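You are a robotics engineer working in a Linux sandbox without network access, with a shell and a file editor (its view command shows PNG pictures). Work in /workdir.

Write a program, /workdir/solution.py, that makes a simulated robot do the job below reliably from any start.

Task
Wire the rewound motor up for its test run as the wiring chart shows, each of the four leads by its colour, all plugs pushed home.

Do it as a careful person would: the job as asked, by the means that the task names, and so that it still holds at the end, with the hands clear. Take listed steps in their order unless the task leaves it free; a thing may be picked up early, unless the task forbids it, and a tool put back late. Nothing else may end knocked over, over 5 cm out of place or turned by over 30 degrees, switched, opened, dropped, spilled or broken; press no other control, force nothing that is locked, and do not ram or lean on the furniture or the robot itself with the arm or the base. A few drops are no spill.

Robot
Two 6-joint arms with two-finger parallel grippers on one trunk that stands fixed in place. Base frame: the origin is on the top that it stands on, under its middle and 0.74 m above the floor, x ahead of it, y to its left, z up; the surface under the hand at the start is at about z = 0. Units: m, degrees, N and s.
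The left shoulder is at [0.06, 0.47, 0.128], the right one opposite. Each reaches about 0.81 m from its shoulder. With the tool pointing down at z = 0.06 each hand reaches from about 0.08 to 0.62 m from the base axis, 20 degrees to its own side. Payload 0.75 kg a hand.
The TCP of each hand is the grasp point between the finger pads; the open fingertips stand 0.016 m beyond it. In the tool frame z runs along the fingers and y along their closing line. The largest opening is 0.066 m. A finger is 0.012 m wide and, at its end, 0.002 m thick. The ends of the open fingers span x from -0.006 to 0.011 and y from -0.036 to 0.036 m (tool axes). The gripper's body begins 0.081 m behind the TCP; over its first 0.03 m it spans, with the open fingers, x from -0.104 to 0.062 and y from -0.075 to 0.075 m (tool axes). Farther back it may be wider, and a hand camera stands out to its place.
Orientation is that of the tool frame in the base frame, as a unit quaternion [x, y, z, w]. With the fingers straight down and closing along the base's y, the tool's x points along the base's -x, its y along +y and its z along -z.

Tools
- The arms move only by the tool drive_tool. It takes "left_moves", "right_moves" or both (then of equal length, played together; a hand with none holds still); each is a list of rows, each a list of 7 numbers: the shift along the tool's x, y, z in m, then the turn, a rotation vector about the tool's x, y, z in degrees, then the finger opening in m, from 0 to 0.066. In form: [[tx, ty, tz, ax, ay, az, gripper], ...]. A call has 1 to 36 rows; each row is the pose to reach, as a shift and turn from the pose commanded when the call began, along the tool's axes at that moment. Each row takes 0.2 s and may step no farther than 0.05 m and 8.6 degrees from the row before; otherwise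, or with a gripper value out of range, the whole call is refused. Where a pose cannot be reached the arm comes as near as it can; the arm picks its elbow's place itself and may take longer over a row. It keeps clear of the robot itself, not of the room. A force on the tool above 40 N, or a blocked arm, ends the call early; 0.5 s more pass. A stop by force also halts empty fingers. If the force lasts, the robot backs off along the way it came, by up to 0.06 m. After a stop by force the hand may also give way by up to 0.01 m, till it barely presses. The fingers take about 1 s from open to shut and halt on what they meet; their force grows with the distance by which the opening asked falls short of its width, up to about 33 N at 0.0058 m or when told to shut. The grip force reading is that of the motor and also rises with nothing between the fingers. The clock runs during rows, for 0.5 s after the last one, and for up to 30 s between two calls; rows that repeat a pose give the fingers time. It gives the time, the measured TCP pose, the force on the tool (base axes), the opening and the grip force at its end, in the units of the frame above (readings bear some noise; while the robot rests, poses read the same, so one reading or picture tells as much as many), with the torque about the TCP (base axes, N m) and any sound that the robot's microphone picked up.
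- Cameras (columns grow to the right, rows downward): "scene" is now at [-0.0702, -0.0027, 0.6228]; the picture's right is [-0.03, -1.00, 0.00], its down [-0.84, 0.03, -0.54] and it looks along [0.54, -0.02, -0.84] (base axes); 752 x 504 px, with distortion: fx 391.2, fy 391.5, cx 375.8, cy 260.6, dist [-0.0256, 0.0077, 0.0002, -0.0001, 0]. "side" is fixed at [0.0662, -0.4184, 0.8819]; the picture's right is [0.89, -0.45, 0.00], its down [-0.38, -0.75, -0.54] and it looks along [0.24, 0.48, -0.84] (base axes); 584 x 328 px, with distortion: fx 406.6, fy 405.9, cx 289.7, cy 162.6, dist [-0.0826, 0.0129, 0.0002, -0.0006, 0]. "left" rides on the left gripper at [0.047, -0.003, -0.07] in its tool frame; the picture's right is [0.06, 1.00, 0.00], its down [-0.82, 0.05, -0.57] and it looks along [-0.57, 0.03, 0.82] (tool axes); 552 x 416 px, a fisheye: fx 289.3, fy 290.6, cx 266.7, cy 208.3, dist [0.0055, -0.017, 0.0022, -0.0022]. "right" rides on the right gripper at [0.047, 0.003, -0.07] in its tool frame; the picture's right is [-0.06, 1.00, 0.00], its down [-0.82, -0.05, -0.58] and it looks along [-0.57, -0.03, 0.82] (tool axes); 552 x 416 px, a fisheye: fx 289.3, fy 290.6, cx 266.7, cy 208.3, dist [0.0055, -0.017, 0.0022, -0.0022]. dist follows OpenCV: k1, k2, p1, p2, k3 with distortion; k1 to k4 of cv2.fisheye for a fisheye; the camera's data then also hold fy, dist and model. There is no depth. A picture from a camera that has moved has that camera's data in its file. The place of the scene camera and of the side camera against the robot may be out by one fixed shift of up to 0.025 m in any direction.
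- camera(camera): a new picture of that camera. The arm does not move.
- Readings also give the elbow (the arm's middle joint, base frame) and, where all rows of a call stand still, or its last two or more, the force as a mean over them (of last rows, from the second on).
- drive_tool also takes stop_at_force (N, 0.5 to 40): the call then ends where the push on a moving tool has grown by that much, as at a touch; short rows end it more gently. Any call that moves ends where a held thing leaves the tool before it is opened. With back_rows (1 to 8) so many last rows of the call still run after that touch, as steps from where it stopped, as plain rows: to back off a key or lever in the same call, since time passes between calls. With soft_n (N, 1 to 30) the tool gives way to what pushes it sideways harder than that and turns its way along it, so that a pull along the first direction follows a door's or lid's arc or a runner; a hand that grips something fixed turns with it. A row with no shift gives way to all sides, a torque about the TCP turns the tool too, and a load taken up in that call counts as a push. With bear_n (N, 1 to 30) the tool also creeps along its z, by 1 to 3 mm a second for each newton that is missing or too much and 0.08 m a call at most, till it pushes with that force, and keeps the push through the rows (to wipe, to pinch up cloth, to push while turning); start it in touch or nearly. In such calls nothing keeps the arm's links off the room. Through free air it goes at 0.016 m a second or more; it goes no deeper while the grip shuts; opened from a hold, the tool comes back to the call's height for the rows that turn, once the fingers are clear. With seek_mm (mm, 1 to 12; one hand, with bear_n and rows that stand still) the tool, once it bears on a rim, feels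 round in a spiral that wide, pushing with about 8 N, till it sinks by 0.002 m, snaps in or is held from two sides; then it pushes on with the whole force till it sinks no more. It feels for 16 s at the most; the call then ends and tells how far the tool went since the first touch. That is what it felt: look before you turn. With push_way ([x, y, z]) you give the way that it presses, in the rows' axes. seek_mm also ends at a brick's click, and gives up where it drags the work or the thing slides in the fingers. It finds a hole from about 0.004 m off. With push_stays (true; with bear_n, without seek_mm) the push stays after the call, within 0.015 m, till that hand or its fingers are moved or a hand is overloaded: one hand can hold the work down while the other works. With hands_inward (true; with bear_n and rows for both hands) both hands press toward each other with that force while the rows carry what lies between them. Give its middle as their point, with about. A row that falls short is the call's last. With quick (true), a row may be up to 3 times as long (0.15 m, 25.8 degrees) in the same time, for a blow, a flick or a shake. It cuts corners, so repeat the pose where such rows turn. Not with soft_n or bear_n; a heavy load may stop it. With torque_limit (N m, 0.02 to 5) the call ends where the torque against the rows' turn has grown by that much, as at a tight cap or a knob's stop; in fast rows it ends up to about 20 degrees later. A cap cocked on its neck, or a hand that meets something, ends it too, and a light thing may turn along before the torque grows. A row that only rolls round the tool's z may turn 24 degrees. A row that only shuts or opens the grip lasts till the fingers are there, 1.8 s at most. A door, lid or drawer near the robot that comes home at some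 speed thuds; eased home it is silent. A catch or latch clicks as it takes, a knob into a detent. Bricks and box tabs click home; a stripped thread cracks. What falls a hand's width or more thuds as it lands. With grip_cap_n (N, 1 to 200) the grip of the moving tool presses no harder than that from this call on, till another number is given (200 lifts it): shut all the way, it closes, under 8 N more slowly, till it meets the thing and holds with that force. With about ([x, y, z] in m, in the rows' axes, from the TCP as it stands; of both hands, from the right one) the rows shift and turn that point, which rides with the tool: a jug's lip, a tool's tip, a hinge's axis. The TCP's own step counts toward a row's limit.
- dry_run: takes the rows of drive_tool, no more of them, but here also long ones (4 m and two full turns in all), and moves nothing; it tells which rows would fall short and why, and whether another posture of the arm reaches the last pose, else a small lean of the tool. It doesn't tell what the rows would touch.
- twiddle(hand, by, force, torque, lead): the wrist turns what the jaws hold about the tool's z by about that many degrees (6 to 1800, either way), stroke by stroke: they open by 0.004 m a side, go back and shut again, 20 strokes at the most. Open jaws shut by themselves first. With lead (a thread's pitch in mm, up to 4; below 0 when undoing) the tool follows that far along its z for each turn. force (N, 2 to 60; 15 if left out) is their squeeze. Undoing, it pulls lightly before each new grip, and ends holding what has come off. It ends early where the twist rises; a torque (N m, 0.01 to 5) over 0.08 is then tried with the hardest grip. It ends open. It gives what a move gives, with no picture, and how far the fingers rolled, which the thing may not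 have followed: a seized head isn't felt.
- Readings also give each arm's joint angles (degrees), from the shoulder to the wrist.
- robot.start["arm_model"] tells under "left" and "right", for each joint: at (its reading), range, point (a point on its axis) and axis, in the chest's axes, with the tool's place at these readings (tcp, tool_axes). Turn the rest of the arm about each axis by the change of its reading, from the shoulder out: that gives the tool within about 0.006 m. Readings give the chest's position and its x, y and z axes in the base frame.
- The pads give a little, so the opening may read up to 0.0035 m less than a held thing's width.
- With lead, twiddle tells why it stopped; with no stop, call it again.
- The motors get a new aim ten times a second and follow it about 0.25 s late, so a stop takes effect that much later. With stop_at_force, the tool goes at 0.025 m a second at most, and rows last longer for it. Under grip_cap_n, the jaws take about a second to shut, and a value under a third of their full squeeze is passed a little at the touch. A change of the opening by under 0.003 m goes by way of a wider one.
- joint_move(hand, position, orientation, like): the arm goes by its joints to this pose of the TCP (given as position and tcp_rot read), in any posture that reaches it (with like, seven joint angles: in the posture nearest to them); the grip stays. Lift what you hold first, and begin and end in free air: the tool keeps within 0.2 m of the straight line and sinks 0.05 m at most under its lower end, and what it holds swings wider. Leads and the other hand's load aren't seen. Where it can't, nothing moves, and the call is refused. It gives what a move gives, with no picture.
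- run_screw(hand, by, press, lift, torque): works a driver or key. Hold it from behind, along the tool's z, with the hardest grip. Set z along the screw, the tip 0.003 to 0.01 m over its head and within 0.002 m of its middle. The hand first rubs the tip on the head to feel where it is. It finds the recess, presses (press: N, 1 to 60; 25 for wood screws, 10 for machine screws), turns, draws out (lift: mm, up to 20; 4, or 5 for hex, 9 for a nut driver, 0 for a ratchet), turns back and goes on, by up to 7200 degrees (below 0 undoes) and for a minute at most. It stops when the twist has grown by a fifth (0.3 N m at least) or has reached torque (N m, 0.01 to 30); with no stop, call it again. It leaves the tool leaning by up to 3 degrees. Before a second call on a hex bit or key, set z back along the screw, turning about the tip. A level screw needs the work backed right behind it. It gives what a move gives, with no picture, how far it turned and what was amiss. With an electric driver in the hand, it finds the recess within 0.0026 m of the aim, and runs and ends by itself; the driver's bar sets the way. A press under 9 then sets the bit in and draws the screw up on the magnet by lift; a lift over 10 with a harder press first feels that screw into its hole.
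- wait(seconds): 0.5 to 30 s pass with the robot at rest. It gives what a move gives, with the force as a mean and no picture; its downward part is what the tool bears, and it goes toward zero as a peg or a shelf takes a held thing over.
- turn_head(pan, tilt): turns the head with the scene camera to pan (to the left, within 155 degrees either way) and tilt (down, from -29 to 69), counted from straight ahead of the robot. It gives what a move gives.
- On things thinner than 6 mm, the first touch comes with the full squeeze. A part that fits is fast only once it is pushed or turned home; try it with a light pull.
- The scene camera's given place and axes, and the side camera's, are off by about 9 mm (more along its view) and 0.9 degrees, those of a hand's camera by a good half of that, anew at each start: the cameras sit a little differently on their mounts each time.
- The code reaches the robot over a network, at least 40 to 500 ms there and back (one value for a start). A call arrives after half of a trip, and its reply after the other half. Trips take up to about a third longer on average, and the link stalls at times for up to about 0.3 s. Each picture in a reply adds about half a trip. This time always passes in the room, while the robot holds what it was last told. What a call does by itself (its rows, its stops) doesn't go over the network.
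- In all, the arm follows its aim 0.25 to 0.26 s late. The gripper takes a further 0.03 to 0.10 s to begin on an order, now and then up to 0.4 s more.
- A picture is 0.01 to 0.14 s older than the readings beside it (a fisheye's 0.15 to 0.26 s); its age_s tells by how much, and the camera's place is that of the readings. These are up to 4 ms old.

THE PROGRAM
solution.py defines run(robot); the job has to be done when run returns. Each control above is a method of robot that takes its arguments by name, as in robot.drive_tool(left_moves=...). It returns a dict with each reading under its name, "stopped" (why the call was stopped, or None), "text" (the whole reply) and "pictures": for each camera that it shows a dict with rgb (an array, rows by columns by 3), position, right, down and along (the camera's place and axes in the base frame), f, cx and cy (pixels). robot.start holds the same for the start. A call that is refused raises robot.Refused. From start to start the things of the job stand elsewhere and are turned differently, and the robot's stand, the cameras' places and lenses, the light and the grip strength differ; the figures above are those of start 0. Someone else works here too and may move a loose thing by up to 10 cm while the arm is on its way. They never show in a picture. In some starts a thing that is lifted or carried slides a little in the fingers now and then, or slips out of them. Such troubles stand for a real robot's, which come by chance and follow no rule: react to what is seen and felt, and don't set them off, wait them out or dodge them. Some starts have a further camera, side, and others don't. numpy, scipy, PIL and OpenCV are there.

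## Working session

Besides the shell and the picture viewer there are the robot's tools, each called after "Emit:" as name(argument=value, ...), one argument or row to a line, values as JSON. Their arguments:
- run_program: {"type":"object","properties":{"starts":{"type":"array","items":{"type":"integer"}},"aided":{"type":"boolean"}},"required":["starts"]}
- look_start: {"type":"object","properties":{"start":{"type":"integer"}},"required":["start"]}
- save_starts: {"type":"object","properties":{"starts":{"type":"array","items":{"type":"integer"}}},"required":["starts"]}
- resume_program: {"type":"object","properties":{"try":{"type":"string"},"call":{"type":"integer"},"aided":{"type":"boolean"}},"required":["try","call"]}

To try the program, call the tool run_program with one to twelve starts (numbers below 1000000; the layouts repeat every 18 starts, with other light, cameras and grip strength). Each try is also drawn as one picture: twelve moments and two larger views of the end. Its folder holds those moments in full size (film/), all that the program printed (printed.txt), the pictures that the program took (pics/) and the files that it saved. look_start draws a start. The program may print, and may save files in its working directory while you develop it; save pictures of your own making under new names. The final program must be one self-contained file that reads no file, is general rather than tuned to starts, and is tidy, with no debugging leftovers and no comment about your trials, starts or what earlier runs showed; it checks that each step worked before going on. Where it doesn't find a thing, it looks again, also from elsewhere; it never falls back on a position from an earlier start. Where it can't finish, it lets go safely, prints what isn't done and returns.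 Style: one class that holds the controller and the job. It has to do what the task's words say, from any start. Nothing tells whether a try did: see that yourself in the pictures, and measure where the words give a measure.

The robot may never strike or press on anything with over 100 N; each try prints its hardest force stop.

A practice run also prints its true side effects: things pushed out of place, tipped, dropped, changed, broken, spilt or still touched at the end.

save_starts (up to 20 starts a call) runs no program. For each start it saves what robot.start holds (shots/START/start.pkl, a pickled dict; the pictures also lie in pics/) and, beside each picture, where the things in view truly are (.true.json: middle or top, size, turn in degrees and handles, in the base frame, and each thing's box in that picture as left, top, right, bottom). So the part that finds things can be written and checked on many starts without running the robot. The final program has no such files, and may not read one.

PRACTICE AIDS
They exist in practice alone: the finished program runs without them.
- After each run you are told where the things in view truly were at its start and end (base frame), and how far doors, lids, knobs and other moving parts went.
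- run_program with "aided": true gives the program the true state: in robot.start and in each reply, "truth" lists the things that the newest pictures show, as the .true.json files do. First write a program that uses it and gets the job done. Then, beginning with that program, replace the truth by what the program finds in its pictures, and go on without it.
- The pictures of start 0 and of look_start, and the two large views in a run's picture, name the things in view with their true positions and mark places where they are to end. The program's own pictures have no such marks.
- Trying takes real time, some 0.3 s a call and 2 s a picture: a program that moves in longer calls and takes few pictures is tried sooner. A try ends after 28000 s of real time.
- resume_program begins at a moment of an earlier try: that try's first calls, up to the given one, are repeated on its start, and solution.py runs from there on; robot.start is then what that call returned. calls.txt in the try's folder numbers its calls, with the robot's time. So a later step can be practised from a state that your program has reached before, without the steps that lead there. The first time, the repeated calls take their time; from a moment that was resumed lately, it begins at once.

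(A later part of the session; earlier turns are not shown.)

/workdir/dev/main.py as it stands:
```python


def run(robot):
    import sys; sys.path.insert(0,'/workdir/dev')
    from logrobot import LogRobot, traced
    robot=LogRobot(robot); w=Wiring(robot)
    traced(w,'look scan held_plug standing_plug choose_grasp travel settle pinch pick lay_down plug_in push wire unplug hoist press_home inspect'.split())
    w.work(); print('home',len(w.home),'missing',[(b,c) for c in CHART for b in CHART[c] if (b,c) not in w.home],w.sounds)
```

```bash
cd /workdir; wc -l src/*.py dev/main.py dev/exp5.py; cat src/a_head.py
```

```text
  456 src/a_head.py
   61 src/b0_room.py
  155 src/b_plugs.py
  138 src/c_locate.py
  167 src/d_motion.py
   54 src/e_survey.py
  276 src/f_job.py
    8 dev/main.py
   31 dev/exp5.py
 1346 total
"""Wires the rewound motor up for its test run.

Each lead joins the two sockets of its own colour, as the wiring chart shows. A plug is picked
off the bench with the hand leaning over its cable, stood upright by leaning the hand the other
way, steered to its socket by the hand's camera and pushed home. The arms are read inexactly,
so every picture of the boxes also refines a model of where the hands truly are.
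"""
from functools import lru_cache
from types import SimpleNamespace as Record

import cv2
import numpy as np
from scipy.optimize import least_squares
from scipy.spatial.transform import Rotation

# The chart: each lead's colour, with the box and the name of its two sockets.
CHART = {
    "red": {"supply": "LIVE", "motor": "RUN"},
    "black": {"supply": "NEUTRAL", "motor": "COMMON"},
    "yellow": {"capacitor": "CAP A", "motor": "AUX"},
    "blue": {"capacitor": "CAP B", "motor": "START"},
}
LEADS = {"left": ("red", "black"), "right": ("yellow", "blue")}    # the arm that wires each lead
# The boxes, measured from the middle of their row of sockets: x to the back, y along the row.
# Their parts (x, y, top, radius) are the meter; the motor, its wires and clamps; the capacitor.
BOXES = {
    "supply": Record(
        sockets={"black": -0.021, "red": 0.021}, back=0.106, half=0.043,
        parts=[(0.075, 0, 0.05, 0.023)]),
    "motor": Record(
        sockets={"blue": -0.054, "yellow": -0.018, "red": 0.018, "black": 0.054},
        back=0.029, half=0.073,
        parts=[(0.135, 0, 0.055, 0.085), (0.135, 0, 0.068, 0.06), (0.135, 0, 0.115, 0.02),
               ((0.03, 0.07), (-0.03, 0.03), 0.07), ((0.07, 0.135), (-0.02, 0.02), 0.1),
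               ((0.075, 0.105), (-0.095, 0.095), 0.045)]),
    "capacitor": Record(
        sockets={"blue": -0.021, "yellow": 0.021}, back=0.075, half=0.043,
        parts=[((0.04, 0.064), (-0.034, 0.034), 0.073)]),
}
BOX_FRONT = -0.034
BOX_TOP = 0.040
RING = 0.0108           # outer radius of the white ring round a socket
BARREL = 0.006          # radius of a plug's barrel
HALF_BARREL = 0.014     # half of its length; a plug's place is the middle of its barrel
PIN = 0.014             # length of the pin
FINGER_END = 0.016      # the fingertips' z in the tool frame ...
FINGER_EDGES = (-0.002, 0.0084)     # ... and the x of their two corners
# Sections (x0, x1, y0, y1, z) through a finger, from its pad outward, and through the rest of the
# hand: its rail, its camera, the bracket opposite and its motor.
FINGER = [(-0.002, 0.0084, 0, 0.002, FINGER_END), (-0.010, 0.016, 0, 0.020, -0.020),
          (-0.011, 0.018, 0, 0.056, -0.026), (-0.018, 0.022, 0, 0.056, -0.075)]
PALM = [((-0.03, 0.03, -0.075, 0.075, -0.078), (-0.03, 0.03, -0.075, 0.075, -0.111)),
        ((0.04, 0.06, -0.016, 0.016, -0.068), (0.03, 0.062, -0.016, 0.016, -0.1)),
        ((-0.065, -0.03, -0.024, 0.024, -0.082), (-0.104, -0.03, -0.024, 0.024, -0.096)),
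        ((-0.104, -0.03, -0.024, 0.024, -0.096), (-0.112, -0.03, -0.024, 0.024, -0.12)),
        ((-0.035, 0.035, -0.035, 0.035, -0.13), (-0.03, 0.03, -0.03, 0.03, -0.18))]
GRIP = np.array([0.002, 0, 0.012])  # where a barrel lies between the pads, in the tool frame
OPEN = 0.066
TEXEL = 0.0005          # pixel size of the flattened pictures of a box's top
UP = np.array([0.0, 0.0, 1.0])
DOWNWARD = np.diag([-1.0, 1, -1])   # the tool's axes with the fingers straight down
JOINTS = [0, 1, 3, 4, 5, 6]         # the joints that move, among the seven that are read

# Spread of an arm's unknown errors: its joints' zeros, the seat of its base, the seat of its
# hand, and a rest that changes with the posture.
REST = np.r_[[0.0004] * 3, np.radians([0.06] * 3)]
ARM_ERRORS = np.r_[np.radians([1.5, 0.4, 0.4, 2.5, 2.5, 2.5]), [0.0007] * 3, np.radians([0.1] * 3),
                   [0.0007] * 3, np.radians([0.4] * 3), REST]


# ---------------------------------------------------------------------------------- geometry

def unit(v):
    return v / (np.linalg.norm(v, axis=-1, keepdims=True) + 1e-12)


def skew(v):
    return np.array([[0, -v[2], v[1]], [v[2], 0, -v[0]], [-v[1], v[0], 0]])


def turn(vector):
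    """Rotation matrix of a rotation vector."""
    angle = np.sqrt(np.dot(vector, vector)) + 1e-15
    k = skew(vector) / angle
    return np.eye(3) + np.sin(angle) * k + (1 - np.cos(angle)) * k @ k


def turn_vector(rotation):
    return Rotation.from_matrix(rotation).as_rotvec()


def frame(rotation, place):
    pose = np.eye(4)
    pose[:3, :3], pose[:3, 3] = rotation, place
    return pose


def inverse(pose):
    return frame(pose[:3, :3].T, -pose[:3, :3].T @ pose[:3, 3])


def carry(pose, points):
    """Points of a frame, expressed in the frame that holds its pose."""
    return np.asarray(points) @ pose[:3, :3].T + pose[:3, 3]


def shifted(pose, shift):
    return frame(pose[:3, :3], pose[:3, 3] + shift)


def nudged(pose, twist):
    """The pose shifted by twist[:3] and turned about its own origin by twist[3:]."""
    return frame(turn(twist[3:]) @ pose[:3, :3], pose[:3, 3] + twist[:3])


def twist_to(goal, pose):
    return np.r_[goal[:3, 3] - pose[:3, 3], turn_vector(goal[:3, :3] @ pose[:3, :3].T)]


def heading(degrees):
    return turn(UP * np.radians(degrees))[:, 0]


def bearing(direction):
    return np.degrees(np.arctan2(direction[1], direction[0]))


def attitude(yaw, lean, tilt=0):
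    """Tool axes: the fingers swung from straight down toward yaw by lean, and sideways by tilt."""
    return Rotation.from_euler("ZXY", [yaw, tilt, -lean], degrees=True).as_matrix() @ DOWNWARD


def pose_of(stance):
    """The tool's pose in a stance: the place of the GRIP point, then yaw, lean and tilt."""
    axes = attitude(*stance[3:])
    return frame(axes, stance[:3] - axes @ GRIP)


def stance_of(pose):
    yaw, tilt, pitch = Rotation.from_matrix(pose[:3, :3] @ DOWNWARD).as_euler("ZXY", degrees=True)
    return np.r_[carry(pose, GRIP), yaw, -pitch, tilt]


def raised(stance, height):
    return stance + np.r_[height * UP, 0, 0, 0]


def backed(stance, distance, height):
    """A stance drawn back against its yaw and raised."""
    return stance + np.r_[height * UP - distance * heading(stance[3]), 0, 0, 0]


def clear_of_bench(stance, opening):
    """A grasp's stance, raised by what the lower fingertip of a tilted hand needs."""
    return raised(stance, opening / 2 * abs(np.sin(np.radians(stance[5]))))


def grid(xs, ys, z):
    x, y = np.meshgrid(xs, ys, indexing="ij")
    return np.stack([x, y, np.full_like(x, z)], -1)


# -------------------------------------------------------------------------------- kinematics

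def make_arm(start, name, index):
    model = start["arm_model"][name]
    chest = np.array(start["chest position"])
    axes = Rotation.from_matrix(np.array(model["tool_axes"]).T).as_matrix()
    home = frame(axes, model["tcp"] + chest)
    size = len(ARM_ERRORS)
    return Record(
        name=name, side=1 if name == "left" else -1, errors=slice(index * size, (index + 1) * size),
        zero=np.radians(model["at"])[JOINTS], limits=np.radians(model["range"])[JOINTS],
        points=np.array(model["point"])[JOINTS] + chest, axes=unit(np.array(model["axis"])[JOINTS]),
        home=home, ordered=home, grip=OPEN, q=None, seen_at=None, balance=None,
        mount=inverse(home) @ make_view(start["pictures"][name]).pose,
        droop=np.zeros(6), slack=np.radians([0.17, 0.9, 0.42, 0.15, 0.28, 0.1]))


def chain(arm, q):
    """The tool's pose as read at joint angles q, its Jacobian, and the joints' places."""
    moved = np.eye(4)
    points, axes = np.zeros((6, 3)), np.zeros((6, 3))
    for j, (point, axis) in enumerate(zip(arm.points, arm.axes)):
        points[j], axes[j] = carry(moved, point), moved[:3, :3] @ axis
        rotation = turn(axis * (q[j] - arm.zero[j]))
        moved = moved @ frame(rotation, point - rotation @ point)
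    pose = moved @ arm.home
    return pose, np.c_[np.cross(axes, pose[:3, 3] - points), axes].T, points


def read_joints(arm, reply):
    """Joint angles, refined by the pose reading, which is rounded more finely."""
    q = np.radians(reply[arm.name + "_joint angles"])[JOINTS]
    read = frame(Rotation.from_quat(reply[arm.name + "_tcp_rot"]).as_matrix(),
                 reply[arm.name + "_position"])
    pose, jacobian, _ = chain(arm, q)
    weight = np.repeat([6.0, 0.9], 3)
    rows = jacobian * weight[:, None]
    return q + np.linalg.solve(rows.T @ rows + np.eye(6), rows.T @ (weight * twist_to(read, pose)))


def true_tool(arm, q, errors):
    """The tool's true pose and how it changes with each error; the first six are the joints."""
    pose, jacobian, points = chain(arm, q + errors[:6])
    effect = np.c_[jacobian, np.eye(6), np.zeros((6, 6)), np.eye(6)]
    effect[:3, 9:12] = skew(points[0] - pose[:3, 3])
    effect[:3, 12:15] = effect[3:, 15:18] = pose[:3, :3]
    return nudged(pose, effect[:, 6:] @ errors[6:]), effect


# ---------------------------------------------------------------------------------- pictures

def make_view(picture):
    axes = np.array([picture["right"], picture["down"], picture["along"]]).T
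    return Record(rgb=np.asarray(picture["rgb"], np.float32), dist=np.array(picture["dist"]),
                  focal=np.array([picture["f"], picture["fy"]]),
                  centre=np.array([picture["cx"], picture["cy"]]),
                  pose=frame(Rotation.from_matrix(axes).as_matrix(), picture["position"]))


def fisheye_gain(view, angle):
    return np.polyval([*view.dist[::-1], 1], np.minimum(angle, 1.4) ** 2)


def project(view, points, pose=None):
    local = carry(inverse(view.pose if pose is None else pose), points)
    radius = np.hypot(local[..., 0], local[..., 1]) + 1e-12
    angle = np.arctan2(radius, local[..., 2])
    scale = angle * fisheye_gain(view, angle) / radius
    return local[..., :2] * scale[..., None] * view.focal + view.centre


def pixel_rates(view, points):
    """How the pixels of points change as the points shift, in pixels a metre."""
    pixels = project(view, points)
    return np.stack([project(view, points + d) - pixels for d in np.eye(3) * 1e-5], -1) / 1e-5


def in_picture(view, pixels, margin=3):
    size = np.array(view.rgb.shape[1::-1])
    inside = np.all((pixels > margin) & (pixels < size - 1 - margin), -1)
    return inside & (np.linalg.norm((pixels - view.centre) / view.focal, axis=-1) < 1.0)


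def sample(image, pixels):
    pixels = pixels.astype(np.float32)
    return cv2.remap(image, pixels[..., 0], pixels[..., 1], cv2.INTER_LINEAR,
                     borderMode=cv2.BORDER_REPLICATE)


def slopes(image, blur=0.7):
    """Brightness gradients along the rows and along the columns."""
    smooth = cv2.GaussianBlur(image, (0, 0), blur)
    return cv2.Sobel(smooth, -1, 0, 1) / 8, cv2.Sobel(smooth, -1, 1, 0) / 8


def peaks(score, least, apart):
    """Indices of the local maxima of a score map, best first."""
    tops = np.argwhere((score > least) & (score == cv2.dilate(score, np.ones((apart, apart)))))
    return sorted(map(tuple, tops), key=lambda at: -score[at])


def vertex(before, at, after):
    """Offset of a peak from the middle of three samples."""
    return np.clip((before - after) / (2 * (before - 2 * at + after) - 1e-9), -1, 1)


def summit(score):
    """Place of a score map's maximum, to a part of a cell and from the map's middle; its value."""
    inner = score[1:-1, 1:-1]
    i, j = np.add(np.unravel_index(inner.argmax(), inner.shape), 1)
    place = [i + vertex(*score[i - 1:i + 2, j]), j + vertex(*score[i, j - 1:j + 2])]
    return place - (np.array(score.shape) - 1) / 2, score[i, j]


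# ----------------------------------------------------------------------- the hand's own fingers

def finger_outline(side, opening):
    """Points along a fingertip's outline in the tool frame, and the outline's direction there."""
    far, near = (np.array([x, opening / 2 + 0.0003, FINGER_END]) for x in FINGER_EDGES)
    lines = [(far, [-0.004, 0, -0.022]), (far, near - far), (near, [0.004, 0.01, -0.022])]
    along = np.linspace(0.08, 0.92, 16)[:, None]
    points = np.vstack([origin + along * way for origin, way in lines])
    ways = np.repeat([way for _, way in lines], len(along), 0)
    return points * [1, side, 1], ways * [1, side, 1]


def fit_mount(views, nominal):
    """The camera's pose in the tool frame, from where the open fingertips show in its pictures."""
    edges = 0
    for view in views:
        down, right = slopes(view.rgb)
        doubled = np.dstack([(right ** 2 - down ** 2).mean(-1), (2 * right * down).mean(-1)])
        size = np.sqrt(np.linalg.norm(doubled, axis=-1))
        edges += doubled / ((size + 1e-3) * (cv2.dilate(size, np.ones((5, 5))) + 3))[..., None]
    view = views[0]
    tips = np.array([finger_outline(side, OPEN)[0][24] for side in (1, -1)])
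    spread = np.r_[[0.004] * 3, np.radians([0.4] * 3)]
    error = np.zeros(6)
    for reach in (45, 3, 2):
        mount = nudged(nominal, error * spread)
        found = project(view, tips, mount)
        steps = np.arange(-reach, reach + 1.0)
        shifts = grid(steps, steps, 0)[..., :2].reshape(-1, 1, 2)
        for tip, side in zip(found, (1, -1)):
            points, ways = finger_outline(side, OPEN)
            pixels = project(view, points, mount)
            x, y = unit(project(view, points + 0.01 * ways, mount) - pixels).T
            agree = sample(edges, pixels + shifts) * np.c_[y * y - x * x, -2 * x * y]
            tip += summit(agree.sum((1, 2)).reshape(len(steps), -1))[0]
        error = least_squares(lambda e: np.r_[
            (project(view, tips, nudged(nominal, e * spread)) - found).ravel() / 0.2, e], error).x
    return nudged(nominal, error * spread)


def white_balance(views, mount):
    """Gains that give the hand's grey fingers, and so all else, their true colours."""
    grey = np.mean([view.rgb[finger_mask(view, mount, OPEN) > 0].mean(0) for view in views], 0)
    return grey.mean() / grey


def finger_mask(view, mount, opening):
    """1 where the hand's own fingers hide the picture."""
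    mask = np.zeros(view.rgb.shape[:2], np.uint8)
    sections = [(-0.003, 0.009, 0.001, FINGER_END), (-0.010, 0.016, 0.020, -0.020),
                (-0.011, 0.018, 0.058, -0.026), (-0.018, 0.022, 0.060, -0.075)]
    for side in (1, -1):
        corners = np.array([[[x, side * (opening / 2 + y), z] for x in (x0, x1) for y in (0, thick)]
                            for x0, x1, thick, z in sections])
        for pair in zip(corners, corners[1:]):
            ends = np.vstack(pair)
            pixels = project(view, (ends[:, None] + ends[None]).reshape(-1, 3) / 2, mount)
            cv2.fillConvexPoly(mask, cv2.convexHull(pixels.round().astype(np.int32)), 1)
    return cv2.dilate(mask, np.ones((3, 3))).astype(np.float32)


def visible(view, pixels):
    """Which pixels lie in the picture and beside the fingers."""
    hidden = sample(view.fingers, pixels.reshape(-1, *pixels.shape[-2:]))
    return in_picture(view, pixels) & (hidden.reshape(pixels.shape[:-1]) < 0.5)


# ------------------------------------------------------------------------- boxes and sockets

def find_rings(view):
    """The white-edged sockets in a picture: place, pixel and colour of each."""
    plane = grid(np.arange(0.08, 0.55, 0.001), np.arange(-0.42, 0.42, 0.001), BOX_TOP)
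    grey = view.rgb.mean(-1)
    along_x, along_y = slopes(sample(grey, project(view, plane)))
    size = np.hypot(along_x, along_y) + 2
    i, j = np.mgrid[-18:19, -18:19] * 0.001
    distance = np.hypot(i, j) + 1e-9
    radii = RING * 1.07 ** np.arange(-3, 4)
    scores = []
    for radius in radii:
        band = np.exp(-0.5 * ((distance - radius - 0.0004) / 0.0006) ** 2)
        band /= -band.sum() * distance
        scores.append(cv2.filter2D(along_x / size, -1, band * i)
                      + cv2.filter2D(along_y / size, -1, band * j))
    scores = np.array(scores)
    best = scores.max(0)
    spokes = np.array([[heading(a) for a in range(0, 360, 10)]])
    rings = []
    for i, j in peaks(best[2:-2, 2:-2], 0.6, 15):
        place = plane[i + 2, j + 2] + np.r_[summit(best[i:i + 5, j:j + 5])[0] * 0.001, 0]
        radius = radii[scores[:, i + 2, j + 2].argmax()]
        middle = np.median(sample(view.rgb, project(view, place + spokes * 0.58 * radius))[0], 0)
        r, g, b = middle / (middle.sum() + 20)
        votes = {"red": r - g - 0.05, "yellow": min(r, g) - b - 0.01, "blue": b - r - 0.07,
                 "black": 0.03}
        place, share = centre_ring(view, place, radius)
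        if share > 0.8:
            rings.append(Record(place=place, pixel=project(view, place),
                                colour=max(votes, key=votes.get)))
    return rings


def centre_ring(view, place, radius):
    """The exact middle of a ring near place, and the share of its rim that shows."""
    angles = np.arange(48) * np.pi / 24
    spokes = np.c_[np.cos(angles), np.sin(angles), 0 * angles]
    offsets = np.arange(-0.0024, 0.0025, 0.0002)
    pixels = project(view, place + spokes[:, None] * (radius + offsets)[:, None])
    profile = cv2.GaussianBlur(sample(view.rgb, pixels).mean(-1), (9, 1), 2,
                               borderType=cv2.BORDER_REPLICATE)
    fall = -np.gradient(profile, axis=1)
    fall = np.maximum(fall - 0.6 * fall.max(1, keepdims=True), 1e-9)
    rim = fall @ offsets / fall.sum(1)
    shapes = np.c_[spokes[:, :2], np.ones(48), np.cos(2 * angles), np.sin(2 * angles)]
    fit, misfit = robust_solve(shapes, rim / 0.0002, np.full(5, 100.0), np.zeros(5))
    return place + np.r_[fit[:2] * 0.0002, 0], np.mean(abs(misfit) < 2)


def robust_solve(rows, values, spread, expected):
    """Linear fit that discounts outliers; values have unit noise, the unknowns a normal prior."""
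    weight = np.ones(len(values))
    for tolerance in (8, 4, 2, 1.5, 1.5, 1.5):
        heavy = rows.T * weight
        fit = np.linalg.solve(heavy @ rows + np.diag(spread ** -2),
                              heavy @ values + expected / spread ** 2)
        misfit = values - rows @ fit
        weight = 1 / (1 + (misfit / tolerance) ** 2)
    return fit, misfit


def group_rings(rings, box):
    """The rings that are this box's sockets, in its order, or None."""
    colours, offsets = list(box.sockets), np.array(list(box.sockets.values()))
    span = offsets[-1] - offsets[0]
    for first in (r for r in rings if r.colour == colours[0]):
        for last in (r for r in rings if r.colour == colours[-1]):
            row = (last.place - first.place) / span
            if not (0.75 < np.linalg.norm(row) < 1.3 and row[1] > 0.5):
                continue
            middle = (first.place + last.place) / 2
            near = [r for r in rings if np.linalg.norm(r.place - middle) < span / 2 + 0.055]
            near.sort(key=lambda r: r.place @ row)
            if [r.colour for r in near] == colours:
                return near
    return None


def lid_grid(box, margin=0):
    """Points on the lettered part of a box's top, in the box's frame, with a margin in texels."""
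    half = round(box.half / TEXEL) - 4 + margin
    back = round(min(box.back - 0.002, 0.036) / TEXEL) + margin
    return grid(np.arange(-60 - margin, back + 1) * TEXEL, np.arange(-half, half + 1) * TEXEL, 0)


def match_lid(view, box, pose, lid, reach):
    """Finds patches of a box's lettering in a picture: their places on the box and pixels."""
    margin = round(reach / TEXEL)
    local = lid_grid(box, margin)
    pixels = project(view, carry(pose, local))
    shown, flat = visible(view, pixels), sample(view.rgb, pixels)
    places, found = [], []
    for y in box.sockets.values():
        rates = (pixel_rates(view, carry(pose, [0, y, 0])) @ pose[:3, :2]) * TEXEL
        cells = grid(np.arange(-8.0, 9), np.arange(-8.0, 9), 0)[..., :2]
        blur = np.exp(-0.5 * ((cells @ rates.T / 0.8) ** 2).sum(-1))
        soft = cv2.filter2D(lid, -1, blur / blur.sum())
        for x, aside, deep, wide in ((0, 0, 24, 24), (0, -0.009, 24, 12), (0, 0.009, 24, 12),
                                     (-0.018, -0.008, 16, 16), (-0.018, 0.008, 16, 16)):
            i, j = np.round(([x, y + aside] - local[margin, margin, :2]) / TEXEL).astype(int)
            patch = soft[i - deep:i + deep + 1, j - wide:j + wide + 1]
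            area = np.s_[i - deep:i + deep + 2 * margin + 1, j - wide:j + wide + 2 * margin + 1]
            if shown[area][margin:-margin, margin:-margin].mean() < 0.85:
                continue
            shift, score = summit(cv2.matchTemplate(flat[area], patch, cv2.TM_CCOEFF_NORMED))
            if score > 0.72 and abs(shift).max() < margin - 0.8:
                places.append([x, y + aside, 0])
                found.append(project(view, carry(pose, places[-1] + np.r_[shift * TEXEL, 0])))
    return places, found
```

```bash
cd /workdir; cat src/b0_room.py src/b_plugs.py
```

```text
# --------------------------------------------------------------------------- room for the hand

def block(pose, xs, ys, top, radius=0.0):
    """An upright obstacle: a rectangle in a level frame, grown by radius, from the bench to top."""
    middle = carry(pose, [np.mean(xs), np.mean(ys), 0])
    return [*middle[:2], *pose[:2, 0], np.ptp(xs) / 2, np.ptp(ys) / 2, radius, top]


def robot_blocks(arms):
    """The robot's mast and feet, and the limits of the bench that lies between its shoulders."""
    base = np.eye(4)
    blocks = [block(base, 0.01, 0, 0.11, 0.05), block(base, 0.01, 0, 0.7, 0.022)]
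    for arm in arms:
        x, y, _ = arm.points[0]
        blocks += [block(base, x, y, 0.012, 0.105), block(base, x, y, 0.16, 0.07),
                   block(base, (-1, 1), (y + arm.side * 0.11, y + arm.side), 1)]
    return blocks


def box_blocks(name, pose):
    """A box, its screw tabs and what stands on it or behind it."""
    box = BOXES[name]
    parts = [((BOX_FRONT, box.back), (-box.half, box.half), BOX_TOP),
             ((BOX_FRONT - 0.02, box.back + 0.02), (-0.009, 0.009), 0.005)]
    return [block(pose, *part) for part in parts + box.parts]


def plug_block(plug, cable=0.0):
    """A plug that lies on the bench, with so much of its cable."""
    pose = frame(turn(UP * np.radians(bearing(plug.axis))), plug.place)
    return block(pose, (-0.01 - cable, 0.01), 0, plug.place[2] + BARREL - 0.001, BARREL - 0.001)


def gaps(points, blocks):
    """Distance of each point from the nearest block, negative inside."""
    x, y, cos, sin, deep, wide, radius, top = np.transpose(blocks)
    dx, dy = points[:, :1] - x, points[:, 1:2] - y
    aside = outside(abs(dx * cos + dy * sin) - deep, abs(dy * cos - dx * sin) - wide) - radius
    return outside(aside, points[:, 2:] - top).min(1)


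def outside(a, b):
    return np.hypot(np.maximum(a, 0), np.maximum(b, 0)) + np.minimum(np.maximum(a, b), 0)


def loft(first, last, counts):
    """Points all over a solid between two rectangles (x0, x1, y0, y1, z)."""
    return np.vstack([grid(np.linspace(x0, x1, counts[0]), np.linspace(y0, y1, counts[1]), z)
                      for x0, x1, y0, y1, z in np.linspace(first, last, counts[2])]).reshape(-1, 3)


@lru_cache
def hand_shape(opening):
    """Points on the hand in the tool frame, and the room that each should keep."""
    counts = (5, 3, 10), (4, 8, 2), (2, 6, 5)
    finger = np.vstack([loft(*part) for part in zip(FINGER, FINGER[1:], counts)])
    finger += [0, opening / 2, 0]
    points = np.vstack([finger, finger * [1, -1, 1]] + [loft(*part, (3, 7, 3)) for part in PALM])
    return points, np.clip(0.12 * (FINGER_END - points[:, 2]), 0.001, 0.005)


# ------------------------------------------------------------------------------------- plugs

def tint(view, colour):
    """How much each pixel of a picture looks like a lead of this colour."""
    r, g, b = np.moveaxis(np.log(cv2.GaussianBlur(view.rgb, (0, 0), 0.6) * view.balance + 12), -1, 0)
    hues = {"red": r - np.maximum(g, b) - 0.7 * abs(g - b) - 0.1,
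            "yellow": np.minimum(r, g) - b - 0.5 * abs(r - g) - 0.05,
            "blue": 1.6 * (b - np.maximum(r, g) - 0.08)}
    if colour in hues:
        return np.clip(hues[colour], 0, 0.8)
    return np.minimum(r + b - 2 * g, 0.1) - g - 4 * np.maximum(np.max(list(hues.values()), 0), 0)


def disc(size):
    return cv2.getStructuringElement(cv2.MORPH_ELLIPSE, (size, size))


def block_mask(view, blocks, level):
    """1 where the parts of blocks above that level hide the picture."""
    mask = np.zeros(view.rgb.shape[:2], np.uint8)
    spokes = np.array([heading(a) for a in range(10, 360, 20)])
    for x, y, cos, sin, deep, wide, radius, top in blocks:
        if level - 0.003 < top < 0.17 and max(deep, wide) < 0.2:
            rim = np.sign(spokes) * [deep, wide, 0] + spokes * radius
            rim = rim @ [[cos, sin, 0], [-sin, cos, 0], UP] + [x, y, 0]
            pixels = project(view, np.vstack([rim + (level - BARREL) * UP, rim + top * UP]))
            if in_picture(view, pixels).any():
                cv2.fillConvexPoly(mask, cv2.convexHull(pixels.round().astype(np.int32)), 1)
    return mask


def find_plugs(view, colour, plane, hidden, turns=range(0, 360, 10)):
    """Plugs that lie in a plane, given as a grid of points 1 mm apart; the best match first."""
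    pixels = project(view, plane)
    seen = (in_picture(view, pixels) & (sample(hidden, pixels) < 0.5)).astype(np.float32)
    flat = cv2.morphologyEx(sample(tint(view, colour), pixels), cv2.MORPH_CLOSE, disc(5))
    light = np.log(sample(view.rgb, pixels).min(-1) + 12)
    thick, broad = (cv2.morphologyEx(flat, cv2.MORPH_OPEN, disc(size)) for size in (7, 29))
    blobs = cv2.erode(((thick - broad > 0.22) * seen)[::2, ::2], np.ones((2, 2)))
    cells = 2.0 * np.argwhere(blobs)[:6000]
    if not len(cells):
        return []
    # The parts of a plug and of the ground round it, in mm along and across it, and if they show.
    length = range(-11, 12, 3)
    parts = [(length[:4], (-3.5, 0, 3.5), 1), (length[4:], (-3.5, 0, 3.5), 1),
             ((-17, -20, -23), (-0.7, 0.7), 1), (length, (-9,), 0), (length, (9,), 0),
             ((-19, -22), (-6, 6), 0), ((18, 21, 25), (-4.5, 4.5), 0), ((18, 20, 22, 24), (0,), 0)]
    spots = [np.array([(u, v) for u in us for v in vs], float) for us, vs, _ in parts]
    member = np.repeat(np.eye(len(parts)), [len(spot) for spot in spots], 0)
    wanted, spots = member @ [part[2] for part in parts], np.vstack(spots)
    scores = []
    for angle in turns:
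        at = (cells[:, None] + spots @ turn(UP * np.radians(angle))[:2, :2].T)[..., ::-1]
        value, weight = sample(flat, at), sample(seen, at) + 1e-4
        means = (value * weight) @ member / (weight @ member)
        ground = np.median(means[:, 3:7], 1)
        contrast = np.maximum(means[:, :2].mean(1) - ground, 0.35)
        share = np.clip(((value - ground[:, None]) / contrast[:, None] - 0.2) / 0.55, 0, 1)
        wrong = (abs(share - wanted) * weight + (0.2 + 0.3 * wanted) * (1 - weight)) @ member / member.sum(0)
        shine = np.diff((sample(light, at) @ member / member.sum(0))[:, -2:])[:, 0]
        scores.append(1 - np.linalg.norm(wrong, axis=1) - 0.2 * np.clip(1 - shine / 0.15, 0, 1))
    angles, scores = np.array(turns)[np.argmax(scores, 0)], np.max(scores, 0)
    axes = unit(np.array([plane[1, 0], plane[0, 1]]) - plane[0, 0])
    plugs = []
    while scores.max() > 0.25:
        best = scores.argmax()
        near = np.linalg.norm(cells - cells[best], axis=1)
        weight = np.exp((scores - scores[best]) / 0.04) * (near < 5)
        plugs.append(Record(colour=colour, score=scores[best], axis=heading(angles[best])[:2] @ axes,
                            place=plane[0, 0] + 0.001 * weight @ cells / weight.sum() @ axes))
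        scores[near < 11.5] = -1
    return plugs


def plug_outline(place, axis, eye):
    """Points on a plug's outline as seen from eye, the pin's tip last, and their outward ways."""
    ahead = (eye - place) @ axis
    facing = eye - place - ahead * axis
    distance, facing = np.linalg.norm(facing), unit(facing)
    across = np.cross(axis, facing)
    points, ways = [], []
    flanks = [(s, BARREL) for s in np.linspace(-0.0125, 0.01, 9)]
    for along, radius in flanks + [(-0.0165, 0.0036), (-0.0195, 0.0033), (-0.0225, 0.0029)]:
        for side in (1, -1):
            ways.append(unit(side * across + facing * radius / distance))
            points.append(place + along * axis + radius * ways[-1])
    for along, radius, spots in ((HALF_BARREL, 0.0047, (-0.65, -0.5, -0.2, 0.2, 0.5, 0.65)),
                                 (-HALF_BARREL, 0.0058, (-0.87, -0.8, 0.8, 0.87)),
                                 (HALF_BARREL + PIN, 0.0006, (0,))):
        far = -1 if ahead / along > 1 else 1
        for spot in spots:
            ways.append(np.sign(along) * axis)
            points.append(place + along * axis
                          + radius * (spot * across + far * np.sqrt(1 - spot ** 2) * facing))
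    return np.array(points), np.array(ways)


def find_edges(view, hue, pixels, ways, reach):
    """How far out along ways a plug's edge truly lies from each pixel, and how sharply it shows."""
    steps = np.arange(-reach - 2, reach + 2.1, 0.5)
    at = pixels[:, None] + ways[:, None] * steps[:, None]
    rgb, hue = (np.gradient(cv2.GaussianBlur(sample(image, at), (9, 1), 1.5, borderType=cv2.BORDER_REPLICATE), axis=1)
                for image in (view.rgb, hue))
    hue[-1] = rgb[-1].sum(-1)
    sharp = np.linalg.norm(rgb, axis=-1)
    best = (sharp * np.clip(-hue / 0.02, 0, 1))[:, 4:-4].argmax(1) + 4
    three = [sharp[np.arange(len(best)), best + k] for k in (-1, 0, 1)]
    found = (three[1] >= np.maximum(three[0], three[2])) & (hue[np.arange(len(best)), best] < 0)
    return steps[best] + 0.5 * vertex(*three), np.clip(three[1] / 4 - 0.25, 0, 1) * found


def fit_plug(view, plug, shifts, swings):
    """Fits a plug's outline to a picture. shifts and swings say, as vectors, how it may be off."""
    hue = tint(view, plug.colour)
    freedom = np.array([np.r_[shift, 0, 0, 0] for shift in shifts]
                       + [np.r_[0, 0, 0, swing] for swing in swings])

    def placed(amounts):
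        twist = amounts @ freedom
        return plug.place + twist[:3], turn(twist[3:]) @ plug.axis

    def outline(amounts):
        points, ways = plug_outline(*placed(amounts), view.pose[:3, 3])
        pixels = project(view, points)
        return pixels, unit(project(view, points + 1e-4 * ways) - pixels)

    amounts = np.zeros(len(freedom))
    scale = view.focal[0] / np.linalg.norm(plug.place - view.pose[:3, 3])
    for reach in (round(2 + 0.0012 * scale), 2.5, 1.5):
        pixels, ways = outline(amounts)
        offsets, sharp = find_edges(view, hue, pixels, ways, reach)
        weight = sharp * in_picture(view, pixels) / 0.35
        rates = [((outline(amounts + step)[0] - pixels) * ways).sum(1) / 1e-3
                 for step in np.eye(len(amounts)) * 1e-3]
        rows = np.transpose(rates + [np.full(len(pixels), 0.4)])
        fit, misfit = robust_solve(rows * weight[:, None], offsets * weight,
                                   np.ones(len(amounts) + 1), np.r_[-amounts, 0])
        amounts = amounts + fit[:-1]
    place, axis = placed(amounts)
    agree = (sharp > 0.2) & (abs(offsets - rows @ fit) < 0.9)
    return Record(colour=plug.colour, place=place, axis=axis, score=plug.score, agree=agree,
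                  pixels=outline(amounts)[0], misfit=offsets - rows @ fit, bias=fit[-1] * 0.4)


def lean_of(held):
    """The lean of the hand that stands a held plug upright."""
    return np.degrees(np.arctan2(held.axis[0], held.axis[2]))


def held_firmly(held):
    """Whether a plug lies deep enough between the pads, and so that it can be pushed home."""
    off = held.place - GRIP
    return (30 < lean_of(held) < 80 and abs(off @ held.axis - 0.002) < 0.007
            and off @ np.cross(held.axis, [0, 1, 0]) < 0.0025)
```

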